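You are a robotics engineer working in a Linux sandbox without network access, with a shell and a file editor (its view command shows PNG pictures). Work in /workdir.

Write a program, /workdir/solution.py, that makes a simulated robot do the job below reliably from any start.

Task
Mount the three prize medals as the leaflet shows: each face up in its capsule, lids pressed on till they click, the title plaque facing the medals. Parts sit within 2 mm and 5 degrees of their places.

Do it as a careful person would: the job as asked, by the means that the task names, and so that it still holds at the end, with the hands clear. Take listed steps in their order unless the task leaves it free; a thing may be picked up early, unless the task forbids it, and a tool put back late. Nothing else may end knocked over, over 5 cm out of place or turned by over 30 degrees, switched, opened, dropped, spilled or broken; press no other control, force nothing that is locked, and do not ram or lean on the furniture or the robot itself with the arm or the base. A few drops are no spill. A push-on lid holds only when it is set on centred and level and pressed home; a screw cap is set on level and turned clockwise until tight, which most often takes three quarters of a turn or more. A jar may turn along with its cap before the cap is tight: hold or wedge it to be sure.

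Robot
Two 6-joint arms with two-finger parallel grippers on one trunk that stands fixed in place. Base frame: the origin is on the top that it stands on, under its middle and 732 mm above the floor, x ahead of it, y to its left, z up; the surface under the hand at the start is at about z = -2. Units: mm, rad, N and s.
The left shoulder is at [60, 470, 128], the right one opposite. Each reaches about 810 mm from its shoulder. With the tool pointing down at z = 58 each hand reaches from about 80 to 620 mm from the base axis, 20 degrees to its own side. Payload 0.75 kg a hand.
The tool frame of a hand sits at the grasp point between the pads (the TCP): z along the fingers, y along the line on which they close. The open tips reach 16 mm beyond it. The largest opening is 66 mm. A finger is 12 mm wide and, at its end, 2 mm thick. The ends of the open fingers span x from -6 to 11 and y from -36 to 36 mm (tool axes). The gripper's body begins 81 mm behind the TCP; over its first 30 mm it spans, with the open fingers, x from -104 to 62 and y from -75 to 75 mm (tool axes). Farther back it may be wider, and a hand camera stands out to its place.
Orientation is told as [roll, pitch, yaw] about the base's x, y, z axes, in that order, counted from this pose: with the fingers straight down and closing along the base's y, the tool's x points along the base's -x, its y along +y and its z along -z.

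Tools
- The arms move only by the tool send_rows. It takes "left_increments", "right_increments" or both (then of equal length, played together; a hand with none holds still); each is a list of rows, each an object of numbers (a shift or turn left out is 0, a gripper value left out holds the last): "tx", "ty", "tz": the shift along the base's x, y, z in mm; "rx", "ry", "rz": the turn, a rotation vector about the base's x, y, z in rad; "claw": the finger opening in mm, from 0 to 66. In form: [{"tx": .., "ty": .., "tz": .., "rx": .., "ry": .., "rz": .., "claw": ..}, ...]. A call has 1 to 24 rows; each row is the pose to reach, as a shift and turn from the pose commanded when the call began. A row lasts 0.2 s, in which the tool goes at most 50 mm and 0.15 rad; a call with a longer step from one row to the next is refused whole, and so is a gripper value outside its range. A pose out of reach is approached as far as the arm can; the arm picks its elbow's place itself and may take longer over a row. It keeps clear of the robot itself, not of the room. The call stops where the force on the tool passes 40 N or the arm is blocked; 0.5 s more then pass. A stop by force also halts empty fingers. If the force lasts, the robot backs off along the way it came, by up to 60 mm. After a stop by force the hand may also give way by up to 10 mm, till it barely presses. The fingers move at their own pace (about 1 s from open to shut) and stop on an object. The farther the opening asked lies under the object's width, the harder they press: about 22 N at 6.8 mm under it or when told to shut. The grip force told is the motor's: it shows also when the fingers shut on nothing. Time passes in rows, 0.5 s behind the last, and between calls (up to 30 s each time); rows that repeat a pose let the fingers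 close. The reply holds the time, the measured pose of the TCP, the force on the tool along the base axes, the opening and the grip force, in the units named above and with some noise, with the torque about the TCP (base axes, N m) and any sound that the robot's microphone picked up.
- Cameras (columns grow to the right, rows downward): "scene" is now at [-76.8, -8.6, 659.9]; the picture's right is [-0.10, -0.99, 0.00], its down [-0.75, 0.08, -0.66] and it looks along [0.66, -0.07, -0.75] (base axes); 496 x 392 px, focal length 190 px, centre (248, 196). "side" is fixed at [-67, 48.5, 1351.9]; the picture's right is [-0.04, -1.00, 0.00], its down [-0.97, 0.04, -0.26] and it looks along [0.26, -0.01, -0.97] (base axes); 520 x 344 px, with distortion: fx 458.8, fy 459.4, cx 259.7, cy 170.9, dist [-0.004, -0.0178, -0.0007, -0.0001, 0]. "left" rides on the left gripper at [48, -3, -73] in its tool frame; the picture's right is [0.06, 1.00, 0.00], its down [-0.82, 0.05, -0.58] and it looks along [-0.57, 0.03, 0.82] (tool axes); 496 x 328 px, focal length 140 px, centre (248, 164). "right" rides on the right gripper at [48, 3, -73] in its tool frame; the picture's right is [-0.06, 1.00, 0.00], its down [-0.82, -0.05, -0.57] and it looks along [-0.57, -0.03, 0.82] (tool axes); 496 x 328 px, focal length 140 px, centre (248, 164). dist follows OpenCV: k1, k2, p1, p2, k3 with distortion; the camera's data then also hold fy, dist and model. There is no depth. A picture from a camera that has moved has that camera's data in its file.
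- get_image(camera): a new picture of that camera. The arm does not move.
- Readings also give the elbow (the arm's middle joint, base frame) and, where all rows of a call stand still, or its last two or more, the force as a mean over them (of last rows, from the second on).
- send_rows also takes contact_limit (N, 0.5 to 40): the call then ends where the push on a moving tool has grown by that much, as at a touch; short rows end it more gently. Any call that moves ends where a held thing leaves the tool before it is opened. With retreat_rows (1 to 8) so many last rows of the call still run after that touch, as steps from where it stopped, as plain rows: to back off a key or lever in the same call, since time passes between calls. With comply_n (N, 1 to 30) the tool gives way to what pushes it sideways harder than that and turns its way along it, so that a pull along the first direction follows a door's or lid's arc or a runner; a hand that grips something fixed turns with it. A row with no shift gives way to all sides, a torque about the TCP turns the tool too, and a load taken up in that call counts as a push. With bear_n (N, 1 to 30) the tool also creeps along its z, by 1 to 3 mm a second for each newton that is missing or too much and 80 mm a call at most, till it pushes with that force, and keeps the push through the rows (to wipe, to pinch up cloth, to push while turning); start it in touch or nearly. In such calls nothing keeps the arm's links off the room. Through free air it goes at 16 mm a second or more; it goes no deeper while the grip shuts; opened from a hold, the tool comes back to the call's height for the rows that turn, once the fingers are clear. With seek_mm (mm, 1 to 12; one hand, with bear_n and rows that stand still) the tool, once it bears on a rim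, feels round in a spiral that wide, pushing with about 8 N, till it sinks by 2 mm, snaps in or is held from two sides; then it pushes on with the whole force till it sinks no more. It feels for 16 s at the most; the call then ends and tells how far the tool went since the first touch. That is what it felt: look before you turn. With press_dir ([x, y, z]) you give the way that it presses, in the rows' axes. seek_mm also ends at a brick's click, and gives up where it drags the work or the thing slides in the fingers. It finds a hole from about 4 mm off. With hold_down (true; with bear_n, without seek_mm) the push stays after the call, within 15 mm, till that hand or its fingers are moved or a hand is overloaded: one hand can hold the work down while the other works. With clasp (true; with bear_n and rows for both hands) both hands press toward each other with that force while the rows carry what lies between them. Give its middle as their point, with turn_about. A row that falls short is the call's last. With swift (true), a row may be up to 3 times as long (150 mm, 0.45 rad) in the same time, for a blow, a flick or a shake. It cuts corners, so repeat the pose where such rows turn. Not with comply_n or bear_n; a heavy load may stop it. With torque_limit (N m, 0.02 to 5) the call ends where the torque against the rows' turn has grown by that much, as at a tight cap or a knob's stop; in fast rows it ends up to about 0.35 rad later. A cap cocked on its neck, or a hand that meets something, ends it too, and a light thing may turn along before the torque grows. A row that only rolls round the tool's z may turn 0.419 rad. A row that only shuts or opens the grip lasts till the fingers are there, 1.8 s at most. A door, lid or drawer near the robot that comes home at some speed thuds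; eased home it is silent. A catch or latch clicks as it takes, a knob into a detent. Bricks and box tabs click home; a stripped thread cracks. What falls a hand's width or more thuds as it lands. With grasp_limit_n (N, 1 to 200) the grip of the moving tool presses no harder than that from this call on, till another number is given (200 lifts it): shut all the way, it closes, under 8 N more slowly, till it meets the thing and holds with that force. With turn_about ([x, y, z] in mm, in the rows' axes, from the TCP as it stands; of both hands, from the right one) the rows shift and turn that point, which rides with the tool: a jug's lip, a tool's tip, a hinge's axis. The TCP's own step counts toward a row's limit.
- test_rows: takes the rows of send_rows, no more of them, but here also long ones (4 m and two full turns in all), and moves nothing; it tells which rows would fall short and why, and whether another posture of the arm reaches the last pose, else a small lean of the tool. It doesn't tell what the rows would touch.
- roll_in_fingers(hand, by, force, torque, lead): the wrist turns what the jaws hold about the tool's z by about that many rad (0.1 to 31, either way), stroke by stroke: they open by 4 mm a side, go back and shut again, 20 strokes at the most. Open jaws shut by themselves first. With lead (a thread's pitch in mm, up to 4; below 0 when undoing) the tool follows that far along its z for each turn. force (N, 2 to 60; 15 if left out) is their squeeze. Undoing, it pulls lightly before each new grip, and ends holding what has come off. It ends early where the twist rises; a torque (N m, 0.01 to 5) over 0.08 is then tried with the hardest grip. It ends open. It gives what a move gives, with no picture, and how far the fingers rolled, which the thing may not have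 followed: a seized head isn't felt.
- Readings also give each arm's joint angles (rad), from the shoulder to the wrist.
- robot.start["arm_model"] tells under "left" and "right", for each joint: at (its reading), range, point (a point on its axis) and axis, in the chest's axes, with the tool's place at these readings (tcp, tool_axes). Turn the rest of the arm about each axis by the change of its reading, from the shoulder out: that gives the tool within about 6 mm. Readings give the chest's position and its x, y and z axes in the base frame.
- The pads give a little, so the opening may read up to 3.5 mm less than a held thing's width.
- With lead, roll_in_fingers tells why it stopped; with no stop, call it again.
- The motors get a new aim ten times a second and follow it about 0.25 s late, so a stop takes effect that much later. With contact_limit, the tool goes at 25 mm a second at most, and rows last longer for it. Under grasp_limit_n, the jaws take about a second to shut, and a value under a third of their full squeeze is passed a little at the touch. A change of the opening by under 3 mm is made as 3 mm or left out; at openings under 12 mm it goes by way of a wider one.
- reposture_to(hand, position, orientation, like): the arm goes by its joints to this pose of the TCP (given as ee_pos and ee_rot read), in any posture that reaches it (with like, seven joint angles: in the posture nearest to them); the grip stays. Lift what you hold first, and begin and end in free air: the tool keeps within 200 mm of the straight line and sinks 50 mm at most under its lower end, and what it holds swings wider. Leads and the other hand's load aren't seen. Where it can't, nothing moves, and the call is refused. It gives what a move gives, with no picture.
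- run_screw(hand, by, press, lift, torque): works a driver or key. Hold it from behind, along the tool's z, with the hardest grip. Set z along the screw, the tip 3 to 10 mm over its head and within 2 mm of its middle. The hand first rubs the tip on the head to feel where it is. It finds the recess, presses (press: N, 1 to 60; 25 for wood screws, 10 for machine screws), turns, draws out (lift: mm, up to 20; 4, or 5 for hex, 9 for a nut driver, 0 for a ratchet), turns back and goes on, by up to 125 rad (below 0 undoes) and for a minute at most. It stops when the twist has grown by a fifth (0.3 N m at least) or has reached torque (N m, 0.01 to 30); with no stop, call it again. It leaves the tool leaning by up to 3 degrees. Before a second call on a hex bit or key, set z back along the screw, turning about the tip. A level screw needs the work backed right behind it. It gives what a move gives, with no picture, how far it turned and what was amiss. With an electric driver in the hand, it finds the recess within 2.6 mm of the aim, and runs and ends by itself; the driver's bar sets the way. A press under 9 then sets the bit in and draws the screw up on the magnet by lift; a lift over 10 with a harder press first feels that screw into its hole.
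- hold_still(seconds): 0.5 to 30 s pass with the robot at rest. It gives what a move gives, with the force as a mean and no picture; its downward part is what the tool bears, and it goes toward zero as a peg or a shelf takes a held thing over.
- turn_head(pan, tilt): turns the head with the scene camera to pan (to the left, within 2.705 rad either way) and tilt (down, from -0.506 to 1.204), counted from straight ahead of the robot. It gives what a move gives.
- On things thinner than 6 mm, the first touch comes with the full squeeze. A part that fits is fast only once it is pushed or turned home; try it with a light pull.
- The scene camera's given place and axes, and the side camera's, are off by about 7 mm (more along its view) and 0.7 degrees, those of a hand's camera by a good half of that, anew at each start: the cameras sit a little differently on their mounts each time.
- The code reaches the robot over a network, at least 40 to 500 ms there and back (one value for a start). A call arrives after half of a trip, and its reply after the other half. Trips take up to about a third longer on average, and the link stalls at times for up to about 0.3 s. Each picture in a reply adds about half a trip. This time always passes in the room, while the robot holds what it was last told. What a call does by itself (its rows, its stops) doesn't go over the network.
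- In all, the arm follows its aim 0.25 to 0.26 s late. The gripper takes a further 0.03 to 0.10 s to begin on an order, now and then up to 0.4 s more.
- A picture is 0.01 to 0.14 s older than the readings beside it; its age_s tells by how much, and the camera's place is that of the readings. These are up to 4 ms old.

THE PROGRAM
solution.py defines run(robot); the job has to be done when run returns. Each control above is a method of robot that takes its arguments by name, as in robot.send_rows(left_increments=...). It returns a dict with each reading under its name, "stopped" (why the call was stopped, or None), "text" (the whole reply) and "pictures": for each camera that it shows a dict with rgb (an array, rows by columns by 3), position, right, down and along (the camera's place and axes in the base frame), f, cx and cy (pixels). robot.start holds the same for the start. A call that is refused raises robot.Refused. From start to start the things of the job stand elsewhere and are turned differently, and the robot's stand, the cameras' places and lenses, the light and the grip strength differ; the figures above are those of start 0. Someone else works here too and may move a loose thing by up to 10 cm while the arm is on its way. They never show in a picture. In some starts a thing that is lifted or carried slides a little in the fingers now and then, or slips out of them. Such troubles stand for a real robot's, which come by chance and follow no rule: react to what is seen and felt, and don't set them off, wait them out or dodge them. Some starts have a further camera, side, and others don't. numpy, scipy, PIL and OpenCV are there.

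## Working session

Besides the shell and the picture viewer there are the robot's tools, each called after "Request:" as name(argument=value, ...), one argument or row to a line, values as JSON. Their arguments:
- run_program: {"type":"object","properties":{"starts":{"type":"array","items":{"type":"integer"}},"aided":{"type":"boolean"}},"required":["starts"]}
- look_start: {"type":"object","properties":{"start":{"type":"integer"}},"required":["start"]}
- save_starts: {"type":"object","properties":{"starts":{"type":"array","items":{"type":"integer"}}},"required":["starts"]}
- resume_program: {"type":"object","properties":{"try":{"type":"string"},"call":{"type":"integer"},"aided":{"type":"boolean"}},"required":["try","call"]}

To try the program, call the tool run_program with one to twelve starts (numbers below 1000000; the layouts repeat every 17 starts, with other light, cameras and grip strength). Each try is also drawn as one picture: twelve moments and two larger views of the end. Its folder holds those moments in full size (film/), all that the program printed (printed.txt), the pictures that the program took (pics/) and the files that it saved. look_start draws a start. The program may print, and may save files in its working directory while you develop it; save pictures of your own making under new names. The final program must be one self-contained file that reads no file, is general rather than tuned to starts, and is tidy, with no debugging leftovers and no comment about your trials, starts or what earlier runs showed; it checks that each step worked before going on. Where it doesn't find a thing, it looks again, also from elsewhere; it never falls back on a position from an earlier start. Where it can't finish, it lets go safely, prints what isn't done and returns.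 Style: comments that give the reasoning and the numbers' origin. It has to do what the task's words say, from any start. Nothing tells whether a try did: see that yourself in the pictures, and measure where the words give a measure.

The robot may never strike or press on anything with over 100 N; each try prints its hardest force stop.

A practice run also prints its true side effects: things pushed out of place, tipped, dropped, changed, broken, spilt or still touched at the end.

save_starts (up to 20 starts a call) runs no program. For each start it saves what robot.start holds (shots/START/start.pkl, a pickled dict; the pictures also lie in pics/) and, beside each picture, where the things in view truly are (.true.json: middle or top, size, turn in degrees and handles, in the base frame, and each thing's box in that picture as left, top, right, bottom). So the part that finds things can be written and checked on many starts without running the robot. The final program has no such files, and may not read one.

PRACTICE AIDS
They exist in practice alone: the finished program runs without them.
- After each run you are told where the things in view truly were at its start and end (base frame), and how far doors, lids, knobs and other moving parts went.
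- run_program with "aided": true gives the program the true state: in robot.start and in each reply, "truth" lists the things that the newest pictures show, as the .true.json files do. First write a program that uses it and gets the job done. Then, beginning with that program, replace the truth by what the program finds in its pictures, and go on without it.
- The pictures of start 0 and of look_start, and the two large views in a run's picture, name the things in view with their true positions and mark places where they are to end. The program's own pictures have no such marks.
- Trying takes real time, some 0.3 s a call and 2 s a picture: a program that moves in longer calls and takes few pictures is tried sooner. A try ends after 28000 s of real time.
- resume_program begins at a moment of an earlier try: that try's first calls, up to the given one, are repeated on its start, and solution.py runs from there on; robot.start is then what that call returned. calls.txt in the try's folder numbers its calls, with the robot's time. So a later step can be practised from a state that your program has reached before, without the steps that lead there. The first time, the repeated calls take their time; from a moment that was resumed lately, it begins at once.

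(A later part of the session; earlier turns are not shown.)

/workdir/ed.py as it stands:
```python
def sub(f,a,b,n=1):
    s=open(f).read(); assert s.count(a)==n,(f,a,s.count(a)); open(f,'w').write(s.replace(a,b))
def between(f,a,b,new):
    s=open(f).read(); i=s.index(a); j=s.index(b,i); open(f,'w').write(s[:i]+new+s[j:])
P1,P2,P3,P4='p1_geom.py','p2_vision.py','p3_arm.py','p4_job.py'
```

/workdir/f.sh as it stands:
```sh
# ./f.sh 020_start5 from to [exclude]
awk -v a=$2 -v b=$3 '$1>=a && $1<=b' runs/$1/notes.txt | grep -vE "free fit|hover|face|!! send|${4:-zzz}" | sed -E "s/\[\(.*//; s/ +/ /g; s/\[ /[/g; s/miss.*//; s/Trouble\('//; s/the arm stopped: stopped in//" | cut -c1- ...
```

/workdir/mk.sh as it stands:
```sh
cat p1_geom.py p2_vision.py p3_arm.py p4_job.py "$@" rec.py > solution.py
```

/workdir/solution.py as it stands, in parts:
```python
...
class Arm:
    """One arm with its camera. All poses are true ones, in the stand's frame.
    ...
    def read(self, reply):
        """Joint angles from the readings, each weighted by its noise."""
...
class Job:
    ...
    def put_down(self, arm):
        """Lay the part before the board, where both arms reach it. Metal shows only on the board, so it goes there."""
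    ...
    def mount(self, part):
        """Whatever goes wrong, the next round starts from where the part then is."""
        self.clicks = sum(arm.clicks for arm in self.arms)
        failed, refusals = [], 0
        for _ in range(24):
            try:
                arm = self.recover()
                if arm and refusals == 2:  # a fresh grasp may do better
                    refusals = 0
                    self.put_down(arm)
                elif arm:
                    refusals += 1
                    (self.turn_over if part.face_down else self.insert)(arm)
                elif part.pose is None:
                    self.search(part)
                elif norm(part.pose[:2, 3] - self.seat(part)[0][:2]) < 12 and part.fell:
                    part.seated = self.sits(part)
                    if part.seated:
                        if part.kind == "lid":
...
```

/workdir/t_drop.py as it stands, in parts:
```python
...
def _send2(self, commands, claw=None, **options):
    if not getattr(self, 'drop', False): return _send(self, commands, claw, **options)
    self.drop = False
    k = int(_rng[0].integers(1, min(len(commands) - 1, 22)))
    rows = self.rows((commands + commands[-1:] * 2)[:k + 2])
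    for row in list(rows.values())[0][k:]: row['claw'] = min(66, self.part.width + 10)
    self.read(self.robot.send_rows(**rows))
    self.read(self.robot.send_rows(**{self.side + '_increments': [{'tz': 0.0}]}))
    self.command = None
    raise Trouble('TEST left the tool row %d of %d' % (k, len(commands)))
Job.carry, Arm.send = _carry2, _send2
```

Request:
run_program(
  starts=[186,187],
  aided=true,
)

```text
start 186: the program ran to its end; ended at 3421 s after 2084 calls; force stops 0; side effects: none; picture: runs/033_start186/film.png
truly, at the start (base frame, mm): small capsule cup middle [146.0, 311.0, 14.0], turned -157.0 degrees; bronze prize medal middle [374.0, 68.0, 21.0], turned -83.0 degrees; large capsule cup middle [245.0, 244.0, 18.0], turned 100.0 degrees; gold prize medal middle [385.0, -21.0, 21.0], turned -83.0 degrees; medium capsule cup middle [295.0, 364.0, 18.0], turned -118.0 degrees; silver prize medal middle [363.0, 162.0, 21.0], turned -83.0 degrees; title plaque middle [372.0, 284.0, 26.0], turned -83.0 degrees; small capsule lid middle [390.0, -177.0, 14.0], turned 45.0 degrees; large capsule lid middle [243.0, -228.0, 14.0], turned 119.0 degrees; medium capsule lid middle [310.0, -124.0, 14.0], turned 99.0 degrees; numbering press knob middle [363.0, -512.0, 71.0], turned to -0.0 degrees (shut 0.0, open 18.0); numbering press middle [367.0, -512.0, 39.0], turned -83.0 degrees; sleeve heat sealer bar middle [541.0, 436.0, 92.0], turned to -0.0 degrees (shut 0.0, open 24.0); postage printer print key middle [603.0, -272.0, 126.0], slid to -0.0 (shut 0.0, open 3.0); library seal press lever middle [206.0, 627.0, 128.0], turned to -0.0 degrees (shut 0.0, open 26.0); postcard bundle middle [665.0, -491.0, 51.0], turned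 -102.0 degrees
truly, at the end (base frame, mm): small capsule cup middle [246.0, 130.0, 34.0], turned 174.0 degrees; bronze prize medal middle [246.0, 131.0, 40.0], turned -82.0 degrees; large capsule cup middle [256.0, 55.0, 34.0], turned 87.0 degrees; gold prize medal middle [256.0, 54.0, 40.0], turned -83.0 degrees; medium capsule cup middle [266.0, -23.0, 34.0], turned -151.0 degrees; silver prize medal middle [266.0, -23.0, 40.0], turned -74.0 degrees; title plaque middle [305.0, 60.0, 42.0], turned -83.0 degrees; small capsule lid middle [246.0, 130.0, 41.0], turned 127.0 degrees; large capsule lid middle [256.0, 55.0, 41.0], turned 17.0 degrees; medium capsule lid middle [142.0, 15.0, 0.0], turned -1.0 degrees; numbering press knob middle [363.0, -512.0, 71.0], turned to -0.0 degrees (shut 0.0, open 18.0); library seal press lever middle [206.0, 627.0, 128.0], turned to -0.0 degrees (shut 0.0, open 26.0); numbering press middle [367.0, -512.0, 39.0], turned -83.0 degrees; library seal press seal die middle [232.0, 630.0, 55.0], slid to -0.0 (shut 0.0, open 16.0); sleeve heat sealer bar middle [541.0, 436.0, 92.0], turned to -0.0 degrees (shut 0.0, open 24.0); library seal press middle [232.0, 630.0, 46.0], turned -83.0 degrees
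truly, parts that move: numbering press knob turns from 0 (shut) to 18 (open) degrees: -0 at the start, -0 to -0 on the way, -0 at the end; sleeve heat sealer bar turns from 0 (shut) to 24 (open) degrees: -0 at the start, -0 to -0 on the way, -0 at the end; postage printer print key slides from 0 (shut) to 3 (open) mm: -0 at the start, -0 to -0 on the way, -0 at the end; library seal press lever turns from 0 (shut) to 26 (open) degrees: -0 at the start, -0 to -0 on the way, -0 at the end; library seal press seal die slides from 0 (shut) to 16 (open) mm: -0 at the start, -0 to -0 on the way, -0 at the end; desk right top drawer slides from 0 (shut) to 360 (open) mm: 0 at the start, 0 to 0 on the way, 0 at the end
medium lid: every try has failed
Not done: medium lid, medium capsule

start 187: the program ran to its end; ended at 2927 s after 1923 calls; force stops 0; side effects: none; picture: runs/033_start187/film.png
truly, at the start (base frame, mm): small capsule cup middle [248.0, 296.0, 20.0], turned -15.0 degrees; bronze prize medal middle [383.0, 2.0, 23.0], turned -96.0 degrees; large capsule cup middle [267.0, 190.0, 20.0], turned -96.0 degrees; gold prize medal middle [374.0, -87.0, 23.0], turned -96.0 degrees; medium capsule cup middle [316.0, 295.0, 20.0], turned -161.0 degrees; silver prize medal middle [393.0, 97.0, 23.0], turned -96.0 degrees; title plaque middle [428.0, 214.0, 28.0], turned -96.0 degrees; small capsule lid middle [381.0, -193.0, 16.0], turned 84.0 degrees; large capsule lid middle [161.0, -301.0, 10.0], turned -45.0 degrees; medium capsule lid middle [169.0, -154.0, 13.0], turned -169.0 degrees; medal stand middle [274.0, 13.0, 25.0], turned -96.0 degrees; medal board middle [319.0, 9.0, 10.0], turned -96.0 degrees; medal leaflet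 middle [584.0, -15.0, 130.0], turned -100.0 degrees; library seal press lever middle [342.0, 584.0, 130.0], turned to -0.0 degrees (shut 0.0, open 26.0); sleeve heat sealer bar middle [627.0, 324.0, 94.0], turned to -0.0 degrees (shut 0.0, open 24.0); library seal press seal die middle [369.0, 582.0, 56.0], slid to -0.0 (shut 0.0, open 16.0)
truly, at the end (base frame, mm): small capsule cup middle [271.0, 90.0, 36.0], turned -29.0 degrees; bronze prize medal middle [271.0, 90.0, 42.0], turned -96.0 degrees; large capsule cup middle [264.0, 14.0, 36.0], turned -108.0 degrees; gold prize medal middle [264.0, 15.0, 42.0], turned -97.0 degrees; medium capsule cup middle [256.0, -62.0, 36.0], turned 166.0 degrees; silver prize medal middle [256.0, -63.0, 42.0], turned -94.0 degrees; title plaque middle [312.0, 10.0, 44.0], turned -96.0 degrees; small capsule lid middle [271.0, 90.0, 43.0], turned -24.0 degrees; large capsule lid middle [148.0, 27.0, 2.0], turned -158.0 degrees; medium capsule lid middle [256.0, -62.0, 43.0], turned -55.0 degrees; library seal press lever middle [342.0, 584.0, 130.0], turned to -0.0 degrees (shut 0.0, open 26.0); numbering press knob middle [244.0, -562.0, 73.0], turned to -0.0 degrees (shut 0.0, open 18.0); library seal press seal die middle [369.0, 582.0, 56.0], slid to -0.0 (shut 0.0, open 16.0); numbering press middle [248.0, -562.0, 41.0], turned -96.0 degrees; postage printer print key middle [531.0, -380.0, 128.0], slid to -0.0 (shut 0.0, open 3.0); library seal press middle [369.0, 582.0, 48.0], turned -96.0 degrees
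truly, parts that move: library seal press lever turns from 0 (shut) to 26 (open) degrees: -0 at the start, -0 to -0 on the way, -0 at the end; sleeve heat sealer bar turns from 0 (shut) to 24 (open) degrees: -0 at the start, -0 to -0 on the way, -0 at the end; library seal press seal die slides from 0 (shut) to 16 (open) mm: -0 at the start, -0 to -0 on the way, -0 at the end; numbering press knob turns from 0 (shut) to 18 (open) degrees: -0 at the start, -0 to -0 on the way, -0 at the end; postage printer print key slides from 0 (shut) to 3 (open) mm: -0 at the start, -0 to -0 on the way, -0 at the end
large lid: every try has failed
Not done: large lid, large capsule
```

```bash
cd /workdir; ls runs/033_start186 runs/033_start187 | tr '\n' ' '; for s in 186 187; do grep -E "PLAN .* lid|TROUBLE .* lid|found .* lid|HOPELESS| flip |^[0-9]+    at|touch" runs/033_start$s/notes.txt | awk '$1>300' | sed -E "s/ +/ /g; s/\[ /[/g; s/Trouble\('//; s/the arm stopped: stopped in//; s/F \[[^]]*\]//" | cut -c1-115 | grep -v " flip " | awk '{k=$2; if(k=="touch"&&p=="touch")next; p=k; print}' | head -48; echo; done
```

```text
runs/033_start186: calls.txt film film.png log.pkl notes.txt pics printed.txt solution.py views00.pkl views01.pkl views02.pkl views03.pkl views04.pkl views05.pkl views06.pkl views07.pkl views08.pkl  runs/033_start187: calls.txt film film.png log.pkl notes.txt pics printed.txt solution.py views00.pkl views01.pkl views02.pkl views03.pkl views04.pkl views05.pkl views06.pkl views07.pkl views08.pkl views09.pkl 339 TROUBLE large lid it does not go into its seat')
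415 TROUBLE large lid it does not go into its seat')
425 PLAN large lid 0.02 left yaw -87.13 lean 0.00 direct True
468 touch -1.86  at [-10.1 -0. 27.7] t0.0 TRUE [-8.9 1.3 32.9] t180
559 PLAN large lid 4.53 left yaw -43.54 lean 0.60 direct True
578 at [-115.5 170.2 13.3] t58.9 TRUE [-118.2 170.3 14.1] t121
580 at [-37.1 169.8 13.6] t59.1 TRUE [-44.6 170.4 18.1] t37
586 found large lid 0.38 1.00 at [-33.2 170. 0. ] t0.0 TRUE [-32.7 170.4 -0.1] t0
586 PLAN large lid 0.02 left yaw -65.95 lean 0.00 direct True
617 touch -0.37  at [-10.1 -0. 27.7] t0.0 TRUE [-10. 0.5 27.9] t0
621 PLAN small lid 4.64 right yaw -7.19 lean 0.60 direct True
640 at [-108.3 -169.7 11.3] t60.2 TRUE [-108.1 -169.4 12.2] t59
642 at [-46.1 -168.6 11.7] t60.1 TRUE [-53.5 -168. 10.2] t158
648 found small lid 0.39 1.00 at [-46.3 -169.8 0. ] t0.0 TRUE [-45.7 -168.5 -0.1] t180
648 PLAN small lid 1.20 right yaw 56.86 lean 0.00 direct False
669 PLAN small lid 0.04 left yaw -87.27 lean 0.00 direct True
699 touch -2.06  at [-10.2 77.1 27.7] t0.0 TRUE [-9.7 78. 32.9] t180
797 PLAN small lid 4.28 right yaw 66.84 lean 0.60 direct True
818 at [-111.4 -168.7 8.1] t58.3 TRUE [-113.9 -167.7 9. ] t121
819 TROUBLE small lid  row 12 (right hand): the held thing left the tool; the commanded pose is now the measured on
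827 found small lid 0.38 0.99 at [-115. -170.4 -14. ] t0.0 TRUE [-114.1 -168.2 -14.1] t180
827 PLAN small lid 1.24 right yaw 37.47 lean 0.00 direct False
848 PLAN small lid 0.06 left yaw -87.01 lean 0.00 direct True
882 touch -1.89  at [-10.2 77.1 27.7] t0.0 TRUE [-9.7 78. 32.9] t180
977 PLAN small lid 4.28 right yaw 66.86 lean 0.60 direct True
998 at [-108.8 -169.9 9.4] t59.7 TRUE [-110.9 -168.1 10.1] t121
1000 at [-45.1 -169.9 10.3] t59.6 TRUE [-52.5 -168.1 14.1] t33
1006 found small lid 0.39 1.00 at [-43.2 -170.2 0. ] t0.0 TRUE [-42.7 -168.8 -0.1] t0
1006 PLAN small lid 1.20 right yaw 56.48 lean 0.00 direct False
1027 PLAN small lid 0.04 left yaw -87.13 lean 0.00 direct True
1061 touch -0.82  at [-10.2 77.1 27.7] t0.0 TRUE [-9.8 77. 27.9] t0
1066 PLAN medium lid 4.32 left yaw -74.49 lean 0.60 direct True
1085 at [-112.9 170.1 14. ] t60.8 TRUE [-113.3 169.7 14.2] t60
1087 at [-42.1 169.4 14.3] t60.9 TRUE [-44.8 169.4 17.2] t141
1093 found medium lid 0.38 1.00 at [-32.9 170.1 0. ] t0.0 TRUE [-31.7 170.3 -0.1] t180
1093 PLAN medium lid 0.05 left yaw -65.85 lean 0.00 direct True
1176 TROUBLE medium lid it does not go into its seat')
1250 TROUBLE medium lid it does not go into its seat')
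1260 PLAN medium lid 0.03 right yaw 73.34 lean 0.00 direct True
1354 TROUBLE medium lid it does not go into its seat')
1432 TROUBLE medium lid it does not go into its seat')
1442 PLAN medium lid 0.03 right yaw 74.18 lean 0.00 direct True
1531 TROUBLE medium lid it does not go into its seat')
1601 TROUBLE medium lid it does not go into its seat')
1611 PLAN medium lid 0.03 right yaw 74.25 lean 0.00 direct True
1704 TROUBLE medium lid it does not go into its seat')
1786 TROUBLE medium lid it does not go into its seat')
1796 PLAN medium lid 0.05 left yaw -87.08 lean 0.00 direct True

356 TROUBLE large lid it does not go into its seat')
442 TROUBLE large lid it does not go into its seat')
452 PLAN large lid 0.02 left yaw -73.85 lean 0.00 direct True
544 TROUBLE large lid it does not go into its seat')
634 TROUBLE large lid it does not go into its seat')
644 PLAN large lid 0.02 left yaw -75.45 lean 0.00 direct True
745 TROUBLE large lid it does not go into its seat')
833 TROUBLE large lid it does not go into its seat')
843 PLAN large lid 0.02 left yaw -75.48 lean 0.00 direct True
852 TROUBLE large lid  row 1 (left hand): the held thing left the tool; the commanded pose is now the measured one'
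860 found large lid 0.38 1.00 at [-132.2 -48. -14. ] t0.0 TRUE [-130.4 -48.5 -14.1] t180
860 PLAN large lid 0.03 right yaw 86.72 lean 0.00 direct True
970 TROUBLE large lid it does not go into its seat')
1068 TROUBLE large lid it does not go into its seat')
1078 PLAN large lid 0.02 left yaw -73.43 lean 0.00 direct True
1184 TROUBLE large lid it does not go into its seat')
1184 HOPELESS large lid Hopeless('every try has failed')
1195 PLAN small lid 5.01 right yaw 18.64 lean 0.60 direct True
1212 at [-109. -251.4 10.6] t60.5 TRUE [-109.1 -252. 12.2] t60
1214 at [-45.4 -251.1 11.6] t60.4 TRUE [-47.8 -251.7 14.2] t140
1220 found small lid 0.39 1.00 at [-35.3 -251.3 0. ] t0.0 TRUE [-35.9 -251.8 -0.1] t180
1220 PLAN small lid 0.84 right yaw 63.92 lean 0.12 direct True
1331 TROUBLE small lid it does not go into its seat')
1419 TROUBLE small lid it does not go into its seat')
1429 PLAN small lid 0.04 left yaw -70.54 lean 0.00 direct True
1486 touch -1.63  at [-10.2 76.3 27.7] t0.0 TRUE [-11.5 74.5 32.9] t180
1583 PLAN small lid 4.48 left yaw -26.73 lean 0.60 direct True
1602 at [-108.4 168.9 6.1] t57.7 TRUE [-109.6 168.2 7. ] t122
1603 TROUBLE small lid  row 12 (left hand): the held thing left the tool; the commanded pose is now the measured on
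1611 found small lid 0.32 0.93 at [-83. 169.2 -2.1] t34.0 TRUE [-82.1 168.4 -2.3] t35
1611 PLAN small lid 0.97 left yaw -28.02 lean -0.25 direct True
1644 touch -0.43  at [-10.2 76.3 27.7] t0.0 TRUE [-9.6 75.7 27.9] t0
1648 PLAN medium lid 3.91 right yaw 148.78 lean 0.60 direct True
1670 at [-112.6 -170. 13.3] t60.4 TRUE [-113.5 -171. 15.2] t60
1672 at [-43.1 -169.5 14. ] t60.3 TRUE [-45.3 -170. 16.2] t146
1678 found medium lid 0.39 1.00 at [-33.7 -170.2 0. ] t0.0 TRUE [-33.3 -170.1 -0.1] t180
1678 PLAN medium lid 0.03 right yaw 68.86 lean 0.00 direct True
1713 touch -2.09  at [-10.5 -77.4 27.7] t0.0 TRUE [-9.8 -77.2 32.9] t180
1810 PLAN medium lid 4.25 left yaw -64.36 lean 0.60 direct True
1832 at [-113.3 170.8 7.1] t53.6 TRUE [-113.7 170.8 9.7] t121
1834 at [-41.4 169.7 7.1] t53.4 TRUE [-48.3 170.6 14.7] t30
1840 found medium lid 0.38 1.00 at [-38.5 170.4 0. ] t0.0 TRUE [-38.6 170.2 -0.1] t0
1840 PLAN medium lid 0.32 left yaw -50.25 lean 0.12 direct True
1869 touch -0.43  at [-10.5 -77.4 27.7] t0.0 TRUE [-10.8 -77.3 27.9] t0
```

```bash
cd /workdir && python3 - <<'E'
from ed import *
sub(P4,'''                if arm and refusals == 2:  # a fresh grasp may do better
                    refusals = 0
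                    self.put_down(arm)
''','''                if arm and refusals == 2:  # a fresh grasp may do better, or a lid's other side
                    refusals = 0
                    self.put_down(arm)
                    part.face_down = part.face_down or part.kind == "lid"
''')
sub(P4,'for _ in range(24):','for _ in range(30):')
E
./mk.sh; python3 -c "import ast;ast.parse(open('/workdir/solution.py').read())"; cat res.py
```

```text
# python3 res.py RUN : end state per start, from the logged truth (aided runs)
import sys,glob,pickle,numpy as np
for f in sorted(glob.glob('runs/%s_*/log.pkl'%sys.argv[1]),key=lambda f:int(f.split('start')[1].split('/')[0])):
    d=pickle.load(open(f,'rb')); T={}; T0={}
    for r in [d['start']]+[c[2] for c in d['calls']]:
        for t in r.get('truth') or []: T[t['name']]=t; T0.setdefault(t['name'],t)
    N=open(f[:-7]+'notes.txt').read().split('\n'); o=[f.split('/')[1][4:],'%dc'%len(d['calls'])]
    if T:
        y0=T0['title plaque']['yaw']; z0=T0['gold prize medal']['centre'][2]-11.4
        for s,m in (('large','gold'),('small','bronze'),('medium','silver')):
            c,me,l=T[s+' capsule cup'],T[m+' prize medal'],T[s+' capsule lid']
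            o.append('%s z%.0f/%.0f/%.0f t%d/%d/%d y%+d |'%(s[0],c['centre'][2]-z0-8.5,me['centre'][2]-z0-2.4,l['centre'][2]-z0-4.5,c['tilt'],me['tilt'],l['tilt'],(me['yaw']-y0+180)%360-180))
        p=T['title plaque']; o.append('P z%.0f t%d y%+d'%(p['centre'][2]-z0-16,p['tilt'],p['yaw']-y0))
    print(*o)
    for l in N:
        if 'TROUBLE' in l or 'HOPELESS' in l or 'Error' in l: print('      ',l.replace("Trouble('",'').replace('the arm stopped: stopped in ','')[:100])
```

Request:
run_program(
  starts=[188,189,190,191,192,193,194,195,196,197,198,199],
  aided=true,
)

```text
start 188: the program ran to its end; ended at 683 s after 441 calls; force stops 0; side effects: none; picture: runs/034_start188/film.png
truly, at the start (base frame, mm): small capsule cup middle [173.0, 211.0, 6.0], turned -27.0 degrees; bronze prize medal middle [371.0, -68.0, 16.0], turned -92.0 degrees; large capsule cup middle [331.0, 191.0, 13.0], turned -10.0 degrees; gold prize medal middle [368.0, -158.0, 16.0], turned -92.0 degrees; medium capsule cup middle [253.0, 256.0, 9.0], turned -89.0 degrees; silver prize medal middle [374.0, 27.0, 16.0], turned -92.0 degrees; title plaque middle [401.0, 146.0, 21.0], turned -92.0 degrees; small capsule lid middle [332.0, -234.0, 9.0], turned 131.0 degrees; large capsule lid middle [204.0, -383.0, 6.0], turned 56.0 degrees; medium capsule lid middle [170.0, -241.0, 7.0], turned 43.0 degrees; postage printer print key middle [546.0, -439.0, 121.0], slid to -0.0 (shut 0.0, open 3.0); postage printer middle [558.0, -439.0, 53.0], turned -92.0 degrees; numbering press knob middle [273.0, -640.0, 66.0], turned to -0.0 degrees (shut 0.0, open 18.0); library seal press lever middle [288.0, 510.0, 124.0], turned to -0.0 degrees (shut 0.0, open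 26.0); sleeve heat sealer bar middle [591.0, 270.0, 87.0], turned to -0.0 degrees (shut 0.0, open 24.0); numbering press middle [277.0, -640.0, 34.0], turned -92.0 degrees
truly, at the end (base frame, mm): small capsule cup middle [253.0, 11.0, 29.0], turned 34.0 degrees; bronze prize medal middle [252.0, 11.0, 35.0], turned -93.0 degrees; large capsule cup middle [250.0, -64.0, 29.0], turned -38.0 degrees; gold prize medal middle [250.0, -64.0, 35.0], turned -92.0 degrees; medium capsule cup middle [248.0, -142.0, 29.0], turned -101.0 degrees; silver prize medal middle [247.0, -143.0, 35.0], turned -93.0 degrees; title plaque middle [300.0, -65.0, 37.0], turned -92.0 degrees; small capsule lid middle [253.0, 11.0, 36.0], turned 156.0 degrees; large capsule lid middle [250.0, -64.0, 36.0], turned 59.0 degrees; medium capsule lid middle [248.0, -142.0, 36.0], turned -39.0 degrees; library seal press lever middle [288.0, 510.0, 124.0], turned to -0.0 degrees (shut 0.0, open 26.0); library seal press seal die middle [315.0, 509.0, 50.0], slid to -0.0 (shut 0.0, open 16.0); library seal press middle [315.0, 509.0, 41.0], turned -92.0 degrees; numbering press knob middle [273.0, -640.0, 66.0], turned to -0.0 degrees (shut 0.0, open 18.0); postage printer print key middle [546.0, -439.0, 121.0], slid to -0.0 (shut 0.0, open 3.0); numbering press middle [277.0, -640.0, 34.0], turned -92.0 degrees
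truly, parts that move: postage printer print key slides from 0 (shut) to 3 (open) mm: -0 at the start, -0 to -0 on the way, -0 at the end; numbering press knob turns from 0 (shut) to 18 (open) degrees: -0 at the start, -0 to -0 on the way, -0 at the end; library seal press lever turns from 0 (shut) to 26 (open) degrees: -0 at the start, -0 to -0 on the way, -0 at the end; sleeve heat sealer bar turns from 0 (shut) to 24 (open) degrees: -0 at the start, -0 to -0 on the way, -0 at the end; library seal press seal die slides from 0 (shut) to 16 (open) mm: -0 at the start, -0 to -0 on the way, -0 at the end; hole punch lever turns from 0 (shut) to 20 (open) degrees: -0 at the start, -0 to -0 on the way, -0 at the end; coin counting bank zero key slides from 0 (shut) to 3 (open) mm: -0 at the start, -0 to -0 on the way, -0 at the end; desk right top drawer slides from 0 (shut) to 360 (open) mm: 0 at the start, 0 to 0 on the way, 0 at the end
All three medals and the plaque are mounted.

start 189: the program ran to its end; ended at 1052 s after 569 calls; force stops 0; side effects: none; picture: runs/034_start189/film.png
truly, at the start (base frame, mm): small capsule cup middle [229.0, 273.0, 13.0], turned 105.0 degrees; bronze prize medal middle [366.0, 5.0, 16.0], turned -94.0 degrees; large capsule cup middle [316.0, 286.0, 13.0], turned -2.0 degrees; gold prize medal middle [360.0, -85.0, 16.0], turned -94.0 degrees; medium capsule cup middle [458.0, 245.0, 7.0], turned 172.0 degrees; silver prize medal middle [372.0, 100.0, 16.0], turned -94.0 degrees; title plaque middle [402.0, 218.0, 20.0], turned -94.0 degrees; small capsule lid middle [359.0, -220.0, 9.0], turned 61.0 degrees; large capsule lid middle [226.0, -302.0, 7.0], turned 83.0 degrees; medium capsule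 lid middle [158.0, -167.0, 6.0], turned 179.0 degrees; medal stand middle [256.0, 12.0, 17.0], turned -94.0 degrees; medal board middle [301.0, 9.0, 2.0], turned -94.0 degrees; medal leaflet middle [556.0, -55.0, 123.0], turned -97.0 degrees; library seal press lever middle [301.0, 585.0, 123.0], turned to -0.0 degrees (shut 0.0, open 26.0); sleeve heat sealer bar middle [597.0, 336.0, 87.0], turned to -0.0 degrees (shut 0.0, open 24.0); library seal press seal die middle [328.0, 584.0, 49.0], slid to -0.0 (shut 0.0, open 16.0)
truly, at the end (base frame, mm): small capsule cup middle [251.0, 88.0, 29.0], turned -95.0 degrees; bronze prize medal middle [252.0, 89.0, 34.0], turned -94.0 degrees; large capsule cup middle [246.0, 13.0, 29.0], turned -34.0 degrees; gold prize medal middle [245.0, 13.0, 34.0], turned -94.0 degrees; medium capsule cup middle [241.0, -66.0, 29.0], turned 87.0 degrees; silver prize medal middle [240.0, -65.0, 34.0], turned -93.0 degrees; title plaque middle [295.0, 10.0, 36.0], turned -94.0 degrees; small capsule lid middle [251.0, 88.0, 35.0], turned -123.0 degrees; large capsule lid middle [246.0, 13.0, 35.0], turned 162.0 degrees; medium capsule lid middle [241.0, -66.0, 35.0], turned 129.0 degrees; library seal press lever middle [301.0, 585.0, 123.0], turned to -0.0 degrees (shut 0.0, open 26.0); numbering press knob middle [250.0, -564.0, 65.0], turned to -0.0 degrees (shut 0.0, open 18.0); library seal press seal die middle [328.0, 584.0, 49.0], slid to -0.0 (shut 0.0, open 16.0); postage printer print key middle [529.0, -371.0, 120.0], slid to -0.0 (shut 0.0, open 3.0); numbering press middle [254.0, -564.0, 33.0], turned -94.0 degrees; library seal press middle [328.0, 584.0, 40.0], turned -94.0 degrees
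truly, parts that move: library seal press lever turns from 0 (shut) to 26 (open) degrees: -0 at the start, -0 to -0 on the way, -0 at the end; sleeve heat sealer bar turns from 0 (shut) to 24 (open) degrees: -0 at the start, -0 to -0 on the way, -0 at the end; library seal press seal die slides from 0 (shut) to 16 (open) mm: -0 at the start, -0 to -0 on the way, -0 at the end; numbering press knob turns from 0 (shut) to 18 (open) degrees: -0 at the start, -0 to -0 on the way, -0 at the end; postage printer print key slides from 0 (shut) to 3 (open) mm: -0 at the start, -0 to -0 on the way, -0 at the end; desk right top drawer slides from 0 (shut) to 360 (open) mm: 0 at the start, 0 to 0 on the way, 0 at the end
All three medals and the plaque are mounted.

start 190: the program ran to its end; ended at 803 s after 447 calls; force stops 0; side effects: none; picture: runs/034_start190/film.png
truly, at the start (base frame, mm): small capsule cup middle [418.0, 278.0, 9.0], turned 48.0 degrees; bronze prize medal middle [366.0, 32.0, 18.0], turned -85.0 degrees; large capsule cup middle [298.0, 247.0, 15.0], turned 95.0 degrees; gold prize medal middle [373.0, -58.0, 18.0], turned -85.0 degrees; medium capsule cup middle [326.0, 335.0, 15.0], turned -46.0 degrees; silver prize medal middle [358.0, 127.0, 18.0], turned -85.0 degrees; title plaque middle [371.0, 248.0, 23.0], turned -85.0 degrees; small capsule lid middle [411.0, -169.0, 11.0], turned -179.0 degrees; large capsule lid middle [214.0, -286.0, 8.0], turned 76.0 degrees; medium capsule lid middle [311.0, -292.0, 8.0], turned 14.0 degrees; numbering press knob middle [332.0, -548.0, 68.0], turned to -0.0 degrees (shut 0.0, open 18.0); numbering press middle [336.0, -547.0, 36.0], turned -85.0 degrees; postage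 printer print key middle [580.0, -317.0, 123.0], slid to -0.0 (shut 0.0, open 3.0); postcard bundle middle [634.0, -538.0, 48.0], turned -104.0 degrees; postcard bundle middle [623.0, -529.0, 26.0], turned -78.0 degrees; postage printer middle [593.0, -316.0, 55.0], turned -85.0 degrees
truly, at the end (base frame, mm): small capsule cup middle [239.0, 99.0, 31.0], turned 2.0 degrees; bronze prize medal middle [239.0, 99.0, 37.0], turned -86.0 degrees; large capsule cup middle [245.0, 22.0, 31.0], turned 72.0 degrees; gold prize medal middle [244.0, 22.0, 37.0], turned -85.0 degrees; medium capsule cup middle [251.0, -55.0, 31.0], turned -85.0 degrees; silver prize medal middle [251.0, -55.0, 37.0], turned -85.0 degrees; title plaque middle [294.0, 27.0, 39.0], turned -85.0 degrees; small capsule lid middle [239.0, 99.0, 38.0], turned -159.0 degrees; large capsule lid middle [245.0, 22.0, 38.0], turned 94.0 degrees; medium capsule lid middle [251.0, -55.0, 38.0], turned 87.0 degrees; library seal press lever middle [219.0, 597.0, 125.0], turned to -0.0 degrees (shut 0.0, open 26.0); numbering press knob middle [332.0, -548.0, 68.0], turned to -0.0 degrees (shut 0.0, open 18.0); library seal press seal die middle [246.0, 599.0, 51.0], slid to -0.0 (shut 0.0, open 16.0); numbering press middle [336.0, -547.0, 36.0], turned -85.0 degrees; library seal press middle [246.0, 599.0, 43.0], turned -85.0 degrees; sleeve heat sealer bar middle [547.0, 393.0, 89.0], turned to -0.0 degrees (shut 0.0, open 24.0)
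truly, parts that move: numbering press knob turns from 0 (shut) to 18 (open) degrees: -0 at the start, -0 to -0 on the way, -0 at the end; postage printer print key slides from 0 (shut) to 3 (open) mm: -0 at the start, -0 to -0 on the way, -0 at the end; library seal press lever turns from 0 (shut) to 26 (open) degrees: -0 at the start, -0 to -0 on the way, -0 at the end; library seal press seal die slides from 0 (shut) to 16 (open) mm: -0 at the start, -0 to -0 on the way, -0 at the end; sleeve heat sealer bar turns from 0 (shut) to 24 (open) degrees: -0 at the start, -0 to -0 on the way, -0 at the end; desk right top drawer slides from 0 (shut) to 360 (open) mm: 66.8 at the start, 66.8 to 66.8 on the way, 66.8 at the end
All three medals and the plaque are mounted.

start 191: the program ran to its end; ended at 661 s after 398 calls; force stops 0; side effects: none; picture: runs/034_start191/film.png
truly, at the start (base frame, mm): small capsule cup middle [447.0, 216.0, 21.0], turned -8.0 degrees; bronze prize medal middle [383.0, -4.0, 24.0], turned -91.0 degrees; large capsule cup middle [300.0, 188.0, 21.0], turned 31.0 degrees; gold prize medal middle [381.0, -94.0, 24.0], turned -91.0 degrees; medium capsule cup middle [328.0, 267.0, 21.0], turned -106.0 degrees; silver prize medal middle [386.0, 91.0, 24.0], turned -91.0 degrees; title plaque middle [412.0, 210.0, 28.0], turned -91.0 degrees; small capsule lid middle [405.0, -198.0, 17.0], turned 82.0 degrees; large capsule lid middle [265.0, -308.0, 17.0], turned -89.0 degrees; medium capsule lid middle [173.0, -177.0, 11.0], turned -148.0 degrees; medal stand middle [273.0, -2.0, 25.0], turned -91.0 degrees; medal board middle [318.0, -3.0, 10.0], turned -91.0 degrees; sleeve heat sealer bar middle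 [601.0, 335.0, 95.0], turned to -0.0 degrees (shut 0.0, open 24.0); medal leaflet middle [586.0, -49.0, 131.0], turned -95.0 degrees; library seal press lever middle [297.0, 573.0, 131.0], turned to -0.0 degrees (shut 0.0, open 26.0); sleeve heat sealer middle [590.0, 335.0, 36.0], turned -91.0 degrees
truly, at the end (base frame, mm): small capsule cup middle [264.0, 74.0, 37.0], turned -68.0 degrees; bronze prize medal middle [264.0, 74.0, 42.0], turned -92.0 degrees; large capsule cup middle [262.0, -2.0, 37.0], turned 15.0 degrees; gold prize medal middle [262.0, -1.0, 42.0], turned -89.0 degrees; medium capsule cup middle [260.0, -79.0, 37.0], turned -136.0 degrees; silver prize medal middle [260.0, -80.0, 42.0], turned -91.0 degrees; title plaque middle [312.0, -2.0, 44.0], turned -91.0 degrees; small capsule lid middle [264.0, 74.0, 43.0], turned 101.0 degrees; large capsule lid middle [262.0, -2.0, 43.0], turned -59.0 degrees; medium capsule lid middle [260.0, -79.0, 43.0], turned 162.0 degrees; library seal press lever middle [297.0, 573.0, 131.0], turned to -0.0 degrees (shut 0.0, open 26.0); numbering press knob middle [288.0, -577.0, 73.0], turned to -0.0 degrees (shut 0.0, open 18.0); library seal press seal die middle [324.0, 572.0, 57.0], slid to -0.0 (shut 0.0, open 16.0); library seal press middle [324.0, 572.0, 48.0], turned -91.0 degrees; numbering press middle [292.0, -577.0, 41.0], turned -91.0 degrees; postage printer print key middle [560.0, -374.0, 128.0], slid to -0.0 (shut 0.0, open 3.0)
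truly, parts that move: sleeve heat sealer bar turns from 0 (shut) to 24 (open) degrees: -0 at the start, -0 to -0 on the way, -0 at the end; library seal press lever turns from 0 (shut) to 26 (open) degrees: -0 at the start, -0 to -0 on the way, -0 at the end; library seal press seal die slides from 0 (shut) to 16 (open) mm: -0 at the start, -0 to -0 on the way, -0 at the end; numbering press knob turns from 0 (shut) to 18 (open) degrees: -0 at the start, -0 to -0 on the way, -0 at the end; postage printer print key slides from 0 (shut) to 3 (open) mm: -0 at the start, -0 to -0 on the way, -0 at the end; desk right top drawer slides from 0 (shut) to 360 (open) mm: 0 at the start, 0 to 0 on the way, 0 at the end
All three medals and the plaque are mounted.

start 192: the program ran to its end; ended at 698 s after 460 calls; force stops 0; side effects: none; picture: runs/034_start192/film.png
truly, at the start (base frame, mm): small capsule cup middle [232.0, 197.0, 20.0], turned 96.0 degrees; bronze prize medal middle [400.0, -92.0, 23.0], turned -90.0 degrees; large capsule cup middle [254.0, 124.0, 20.0], turned -170.0 degrees; gold prize medal middle [400.0, -182.0, 23.0], turned -90.0 degrees; medium capsule cup middle [415.0, 206.0, 20.0], turned -2.0 degrees; silver prize medal middle [399.0, 3.0, 23.0], turned -90.0 degrees; title plaque middle [421.0, 123.0, 27.0], turned -90.0 degrees; small capsule lid middle [392.0, -342.0, 16.0], turned -51.0 degrees; large capsule lid middle [245.0, -370.0, 16.0], turned 61.0 degrees; medium capsule lid middle [266.0, -266.0, 16.0], turned -90.0 degrees; medal stand middle [290.0, -93.0, 24.0], turned -90.0 degrees; medal board middle [335.0, -93.0, 9.0], turned -90.0 degrees; medal leaflet middle [596.0, -158.0, 130.0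], turned -88.0 degrees; sleeve heat sealer bar middle [606.0, 254.0, 93.0], turned to -0.0 degrees (shut 0.0, open 24.0); library seal press lever middle [294.0, 482.0, 130.0], turned to -0.0 degrees (shut 0.0, open 26.0); sleeve heat sealer middle [595.0, 254.0, 35.0], turned -90.0 degrees
truly, at the end (base frame, mm): small capsule cup middle [279.0, -18.0, 36.0], turned 86.0 degrees; bronze prize medal middle [279.0, -19.0, 41.0], turned -90.0 degrees; large capsule cup middle [279.0, -93.0, 36.0], turned -175.0 degrees; gold prize medal middle [279.0, -93.0, 41.0], turned -90.0 degrees; medium capsule cup middle [280.0, -171.0, 36.0], turned -69.0 degrees; silver prize medal middle [279.0, -172.0, 41.0], turned -92.0 degrees; title plaque middle [328.0, -93.0, 43.0], turned -90.0 degrees; small capsule lid middle [279.0, -18.0, 42.0], turned -13.0 degrees; large capsule lid middle [279.0, -93.0, 42.0], turned 96.0 degrees; medium capsule lid middle [280.0, -171.0, 42.0], turned -81.0 degrees; library seal press lever middle [294.0, 482.0, 130.0], turned to -0.0 degrees (shut 0.0, open 26.0); library seal press seal die middle [321.0, 482.0, 56.0], slid to -0.0 (shut 0.0, open 16.0); library seal press middle [321.0, 482.0, 47.0], turned -90.0 degrees; hole punch lever middle [297.0, 672.0, 72.0], turned to -0.0 degrees (shut 0.0, open 20.0); numbering press knob middle [324.0, -668.0, 72.0], turned to -0.0 degrees (shut 0.0, open 18.0); coin counting bank zero key middle [531.0, 539.0, 77.0], slid to -0.0 (shut 0.0, open 3.0)
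truly, parts that move: sleeve heat sealer bar turns from 0 (shut) to 24 (open) degrees: -0 at the start, -0 to -0 on the way, -0 at the end; library seal press lever turns from 0 (shut) to 26 (open) degrees: -0 at the start, -0 to -0 on the way, -0 at the end; library seal press seal die slides from 0 (shut) to 16 (open) mm: -0 at the start, -0 to -0 on the way, -0 at the end; hole punch lever turns from 0 (shut) to 20 (open) degrees: -0 at the start, -0 to -0 on the way, -0 at the end; numbering press knob turns from 0 (shut) to 18 (open) degrees: -0 at the start, -0 to -0 on the way, -0 at the end; coin counting bank zero key slides from 0 (shut) to 3 (open) mm: -0 at the start, -0 to -0 on the way, -0 at the end; postage printer print key slides from 0 (shut) to 3 (open) mm: -0 at the start, -0 to -0 on the way, -0 at the end; desk right top drawer slides from 0 (shut) to 360 (open) mm: 0 at the start, 0 to 0 on the way, 0 at the end
All three medals and the plaque are mounted.

start 193: the program ran to its end; ended at 812 s after 453 calls; force stops 0; side effects: none; picture: runs/034_start193/film.png
truly, at the start (base frame, mm): small capsule cup middle [287.0, 221.0, 17.0], turned 75.0 degrees; bronze prize medal middle [398.0, -2.0, 20.0], turned -95.0 degrees; large capsule cup middle [362.0, 283.0, 17.0], turned 108.0 degrees; gold prize medal middle [389.0, -92.0, 20.0], turned -95.0 degrees; medium capsule cup middle [456.0, 297.0, 17.0], turned 98.0 degrees; silver prize medal middle [407.0, 92.0, 20.0], turned -95.0 degrees; title plaque middle [441.0, 209.0, 25.0], turned -95.0 degrees; small capsule lid middle [414.0, -204.0, 13.0], turned 114.0 degrees; large capsule lid middle [262.0, -341.0, -1.0], turned 96.0 degrees; medium capsule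 lid middle [216.0, -156.0, 13.0], turned 141.0 degrees; medal stand middle [288.0, 8.0, 22.0], turned -95.0 degrees; medal board middle [333.0, 4.0, 7.0], turned -95.0 degrees; medal leaflet middle [592.0, -28.0, 127.0], turned -99.0 degrees; library seal press lever middle [352.0, 580.0, 128.0], turned to -0.0 degrees (shut 0.0, open 26.0); postage printer print key middle [548.0, -383.0, 125.0], slid to -0.0 (shut 0.0, open 3.0); picture postcard middle [736.0, -100.0, 303.0], turned -95.0 degrees
truly, at the end (base frame, mm): small capsule cup middle [286.0, 84.0, 33.0], turned 57.0 degrees; bronze prize medal middle [285.0, 84.0, 39.0], turned -95.0 degrees; large capsule cup middle [278.0, 9.0, 33.0], turned 75.0 degrees; gold prize medal middle [277.0, 9.0, 39.0], turned -96.0 degrees; medium capsule cup middle [270.0, -68.0, 33.0], turned 66.0 degrees; silver prize medal middle [270.0, -69.0, 39.0], turned -96.0 degrees; title plaque middle [327.0, 5.0, 41.0], turned -95.0 degrees; small capsule lid middle [286.0, 84.0, 40.0], turned 138.0 degrees; large capsule lid middle [278.0, 9.0, 40.0], turned 125.0 degrees; medium capsule lid middle [270.0, -68.0, 40.0], turned 140.0 degrees; library seal press lever middle [352.0, 580.0, 128.0], turned to -0.0 degrees (shut 0.0, open 26.0); numbering press knob middle [263.0, -567.0, 70.0], turned to -0.0 degrees (shut 0.0, open 18.0); library seal press seal die middle [379.0, 577.0, 54.0], slid to -0.0 (shut 0.0, open 16.0); numbering press middle [267.0, -567.0, 38.0], turned -95.0 degrees; postage printer print key middle [548.0, -383.0, 125.0], slid to -0.0 (shut 0.0, open 3.0); library seal press middle [379.0, 577.0, 45.0], turned -95.0 degrees
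truly, parts that move: library seal press lever turns from 0 (shut) to 26 (open) degrees: -0 at the start, -0 to -0 on the way, -0 at the end; postage printer print key slides from 0 (shut) to 3 (open) mm: -0 at the start, -0 to -0 on the way, -0 at the end; library seal press seal die slides from 0 (shut) to 16 (open) mm: -0 at the start, -0 to -0 on the way, -0 at the end; numbering press knob turns from 0 (shut) to 18 (open) degrees: -0 at the start, -0 to -0 on the way, -0 at the end; sleeve heat sealer bar turns from 0 (shut) to 24 (open) degrees: -0 at the start, -0 to -0 on the way, -0 at the end; hole punch lever turns from 0 (shut) to 20 (open) degrees: -0 at the start, -0 to -0 on the way, -0 at the end; desk right top drawer slides from 0 (shut) to 360 (open) mm: 54.6 at the start, 54.6 to 54.6 on the way, 54.6 at the end
All three medals and the plaque are mounted.

start 194: the program ran to its end; ended at 893 s after 472 calls; force stops 0; side effects: none; picture: runs/034_start194/film.png
truly, at the start (base frame, mm): small capsule cup middle [250.0, 349.0, 20.0], turned -164.0 degrees; bronze prize medal middle [378.0, 68.0, 23.0], turned -86.0 degrees; large capsule cup middle [182.0, 324.0, 20.0], turned -20.0 degrees; gold prize medal middle [384.0, -22.0, 23.0], turned -86.0 degrees; medium capsule cup middle [174.0, -17.0, 13.0], turned -6.0 degrees; silver prize medal middle [371.0, 163.0, 23.0], turned -86.0 degrees; title plaque middle [385.0, 284.0, 28.0], turned -86.0 degrees; small capsule lid middle [406.0, -151.0, 16.0], turned 166.0 degrees; large capsule lid middle [172.0, -173.0, 2.0], turned 85.0 degrees; medium capsule lid middle [367.0, -236.0, 16.0], turned -64.0 degrees; numbering press knob middle [340.0, -512.0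, 73.0], turned to -0.0 degrees (shut 0.0, open 18.0); numbering press middle [343.0, -511.0, 41.0], turned -86.0 degrees; library seal press lever middle [235.0, 634.0, 130.0], turned to -0.0 degrees (shut 0.0, open 26.0); postage printer print key middle [590.0, -283.0, 128.0], slid to -0.0 (shut 0.0, open 3.0); postcard bundle middle [642.0, -505.0, 53.0], turned -105.0 degrees; postcard bundle middle [630.0, -495.0, 31.0], turned -79.0 degrees
truly, at the end (base frame, mm): small capsule cup middle [252.0, 135.0, 36.0], turned 170.0 degrees; bronze prize medal middle [252.0, 135.0, 42.0], turned -85.0 degrees; large capsule cup middle [258.0, 59.0, 36.0], turned -34.0 degrees; gold prize medal middle [258.0, 59.0, 42.0], turned -86.0 degrees; medium capsule cup middle [264.0, -19.0, 36.0], turned -30.0 degrees; silver prize medal middle [264.0, -19.0, 42.0], turned -86.0 degrees; title plaque middle [307.0, 63.0, 44.0], turned -86.0 degrees; small capsule lid middle [252.0, 135.0, 43.0], turned -162.0 degrees; large capsule lid middle [258.0, 59.0, 43.0], turned 111.0 degrees; medium capsule lid middle [264.0, -19.0, 43.0], turned -30.0 degrees; numbering press knob middle [340.0, -512.0, 73.0], turned to -0.0 degrees (shut 0.0, open 18.0); library seal press lever middle [235.0, 634.0, 130.0], turned to -0.0 degrees (shut 0.0, open 26.0); numbering press middle [343.0, -511.0, 41.0], turned -86.0 degrees; library seal press seal die middle [262.0, 636.0, 56.0], slid to -0.0 (shut 0.0, open 16.0); library seal press middle [262.0, 636.0, 48.0], turned -86.0 degrees; sleeve heat sealer bar middle [562.0, 427.0, 94.0], turned to -0.0 degrees (shut 0.0, open 24.0)
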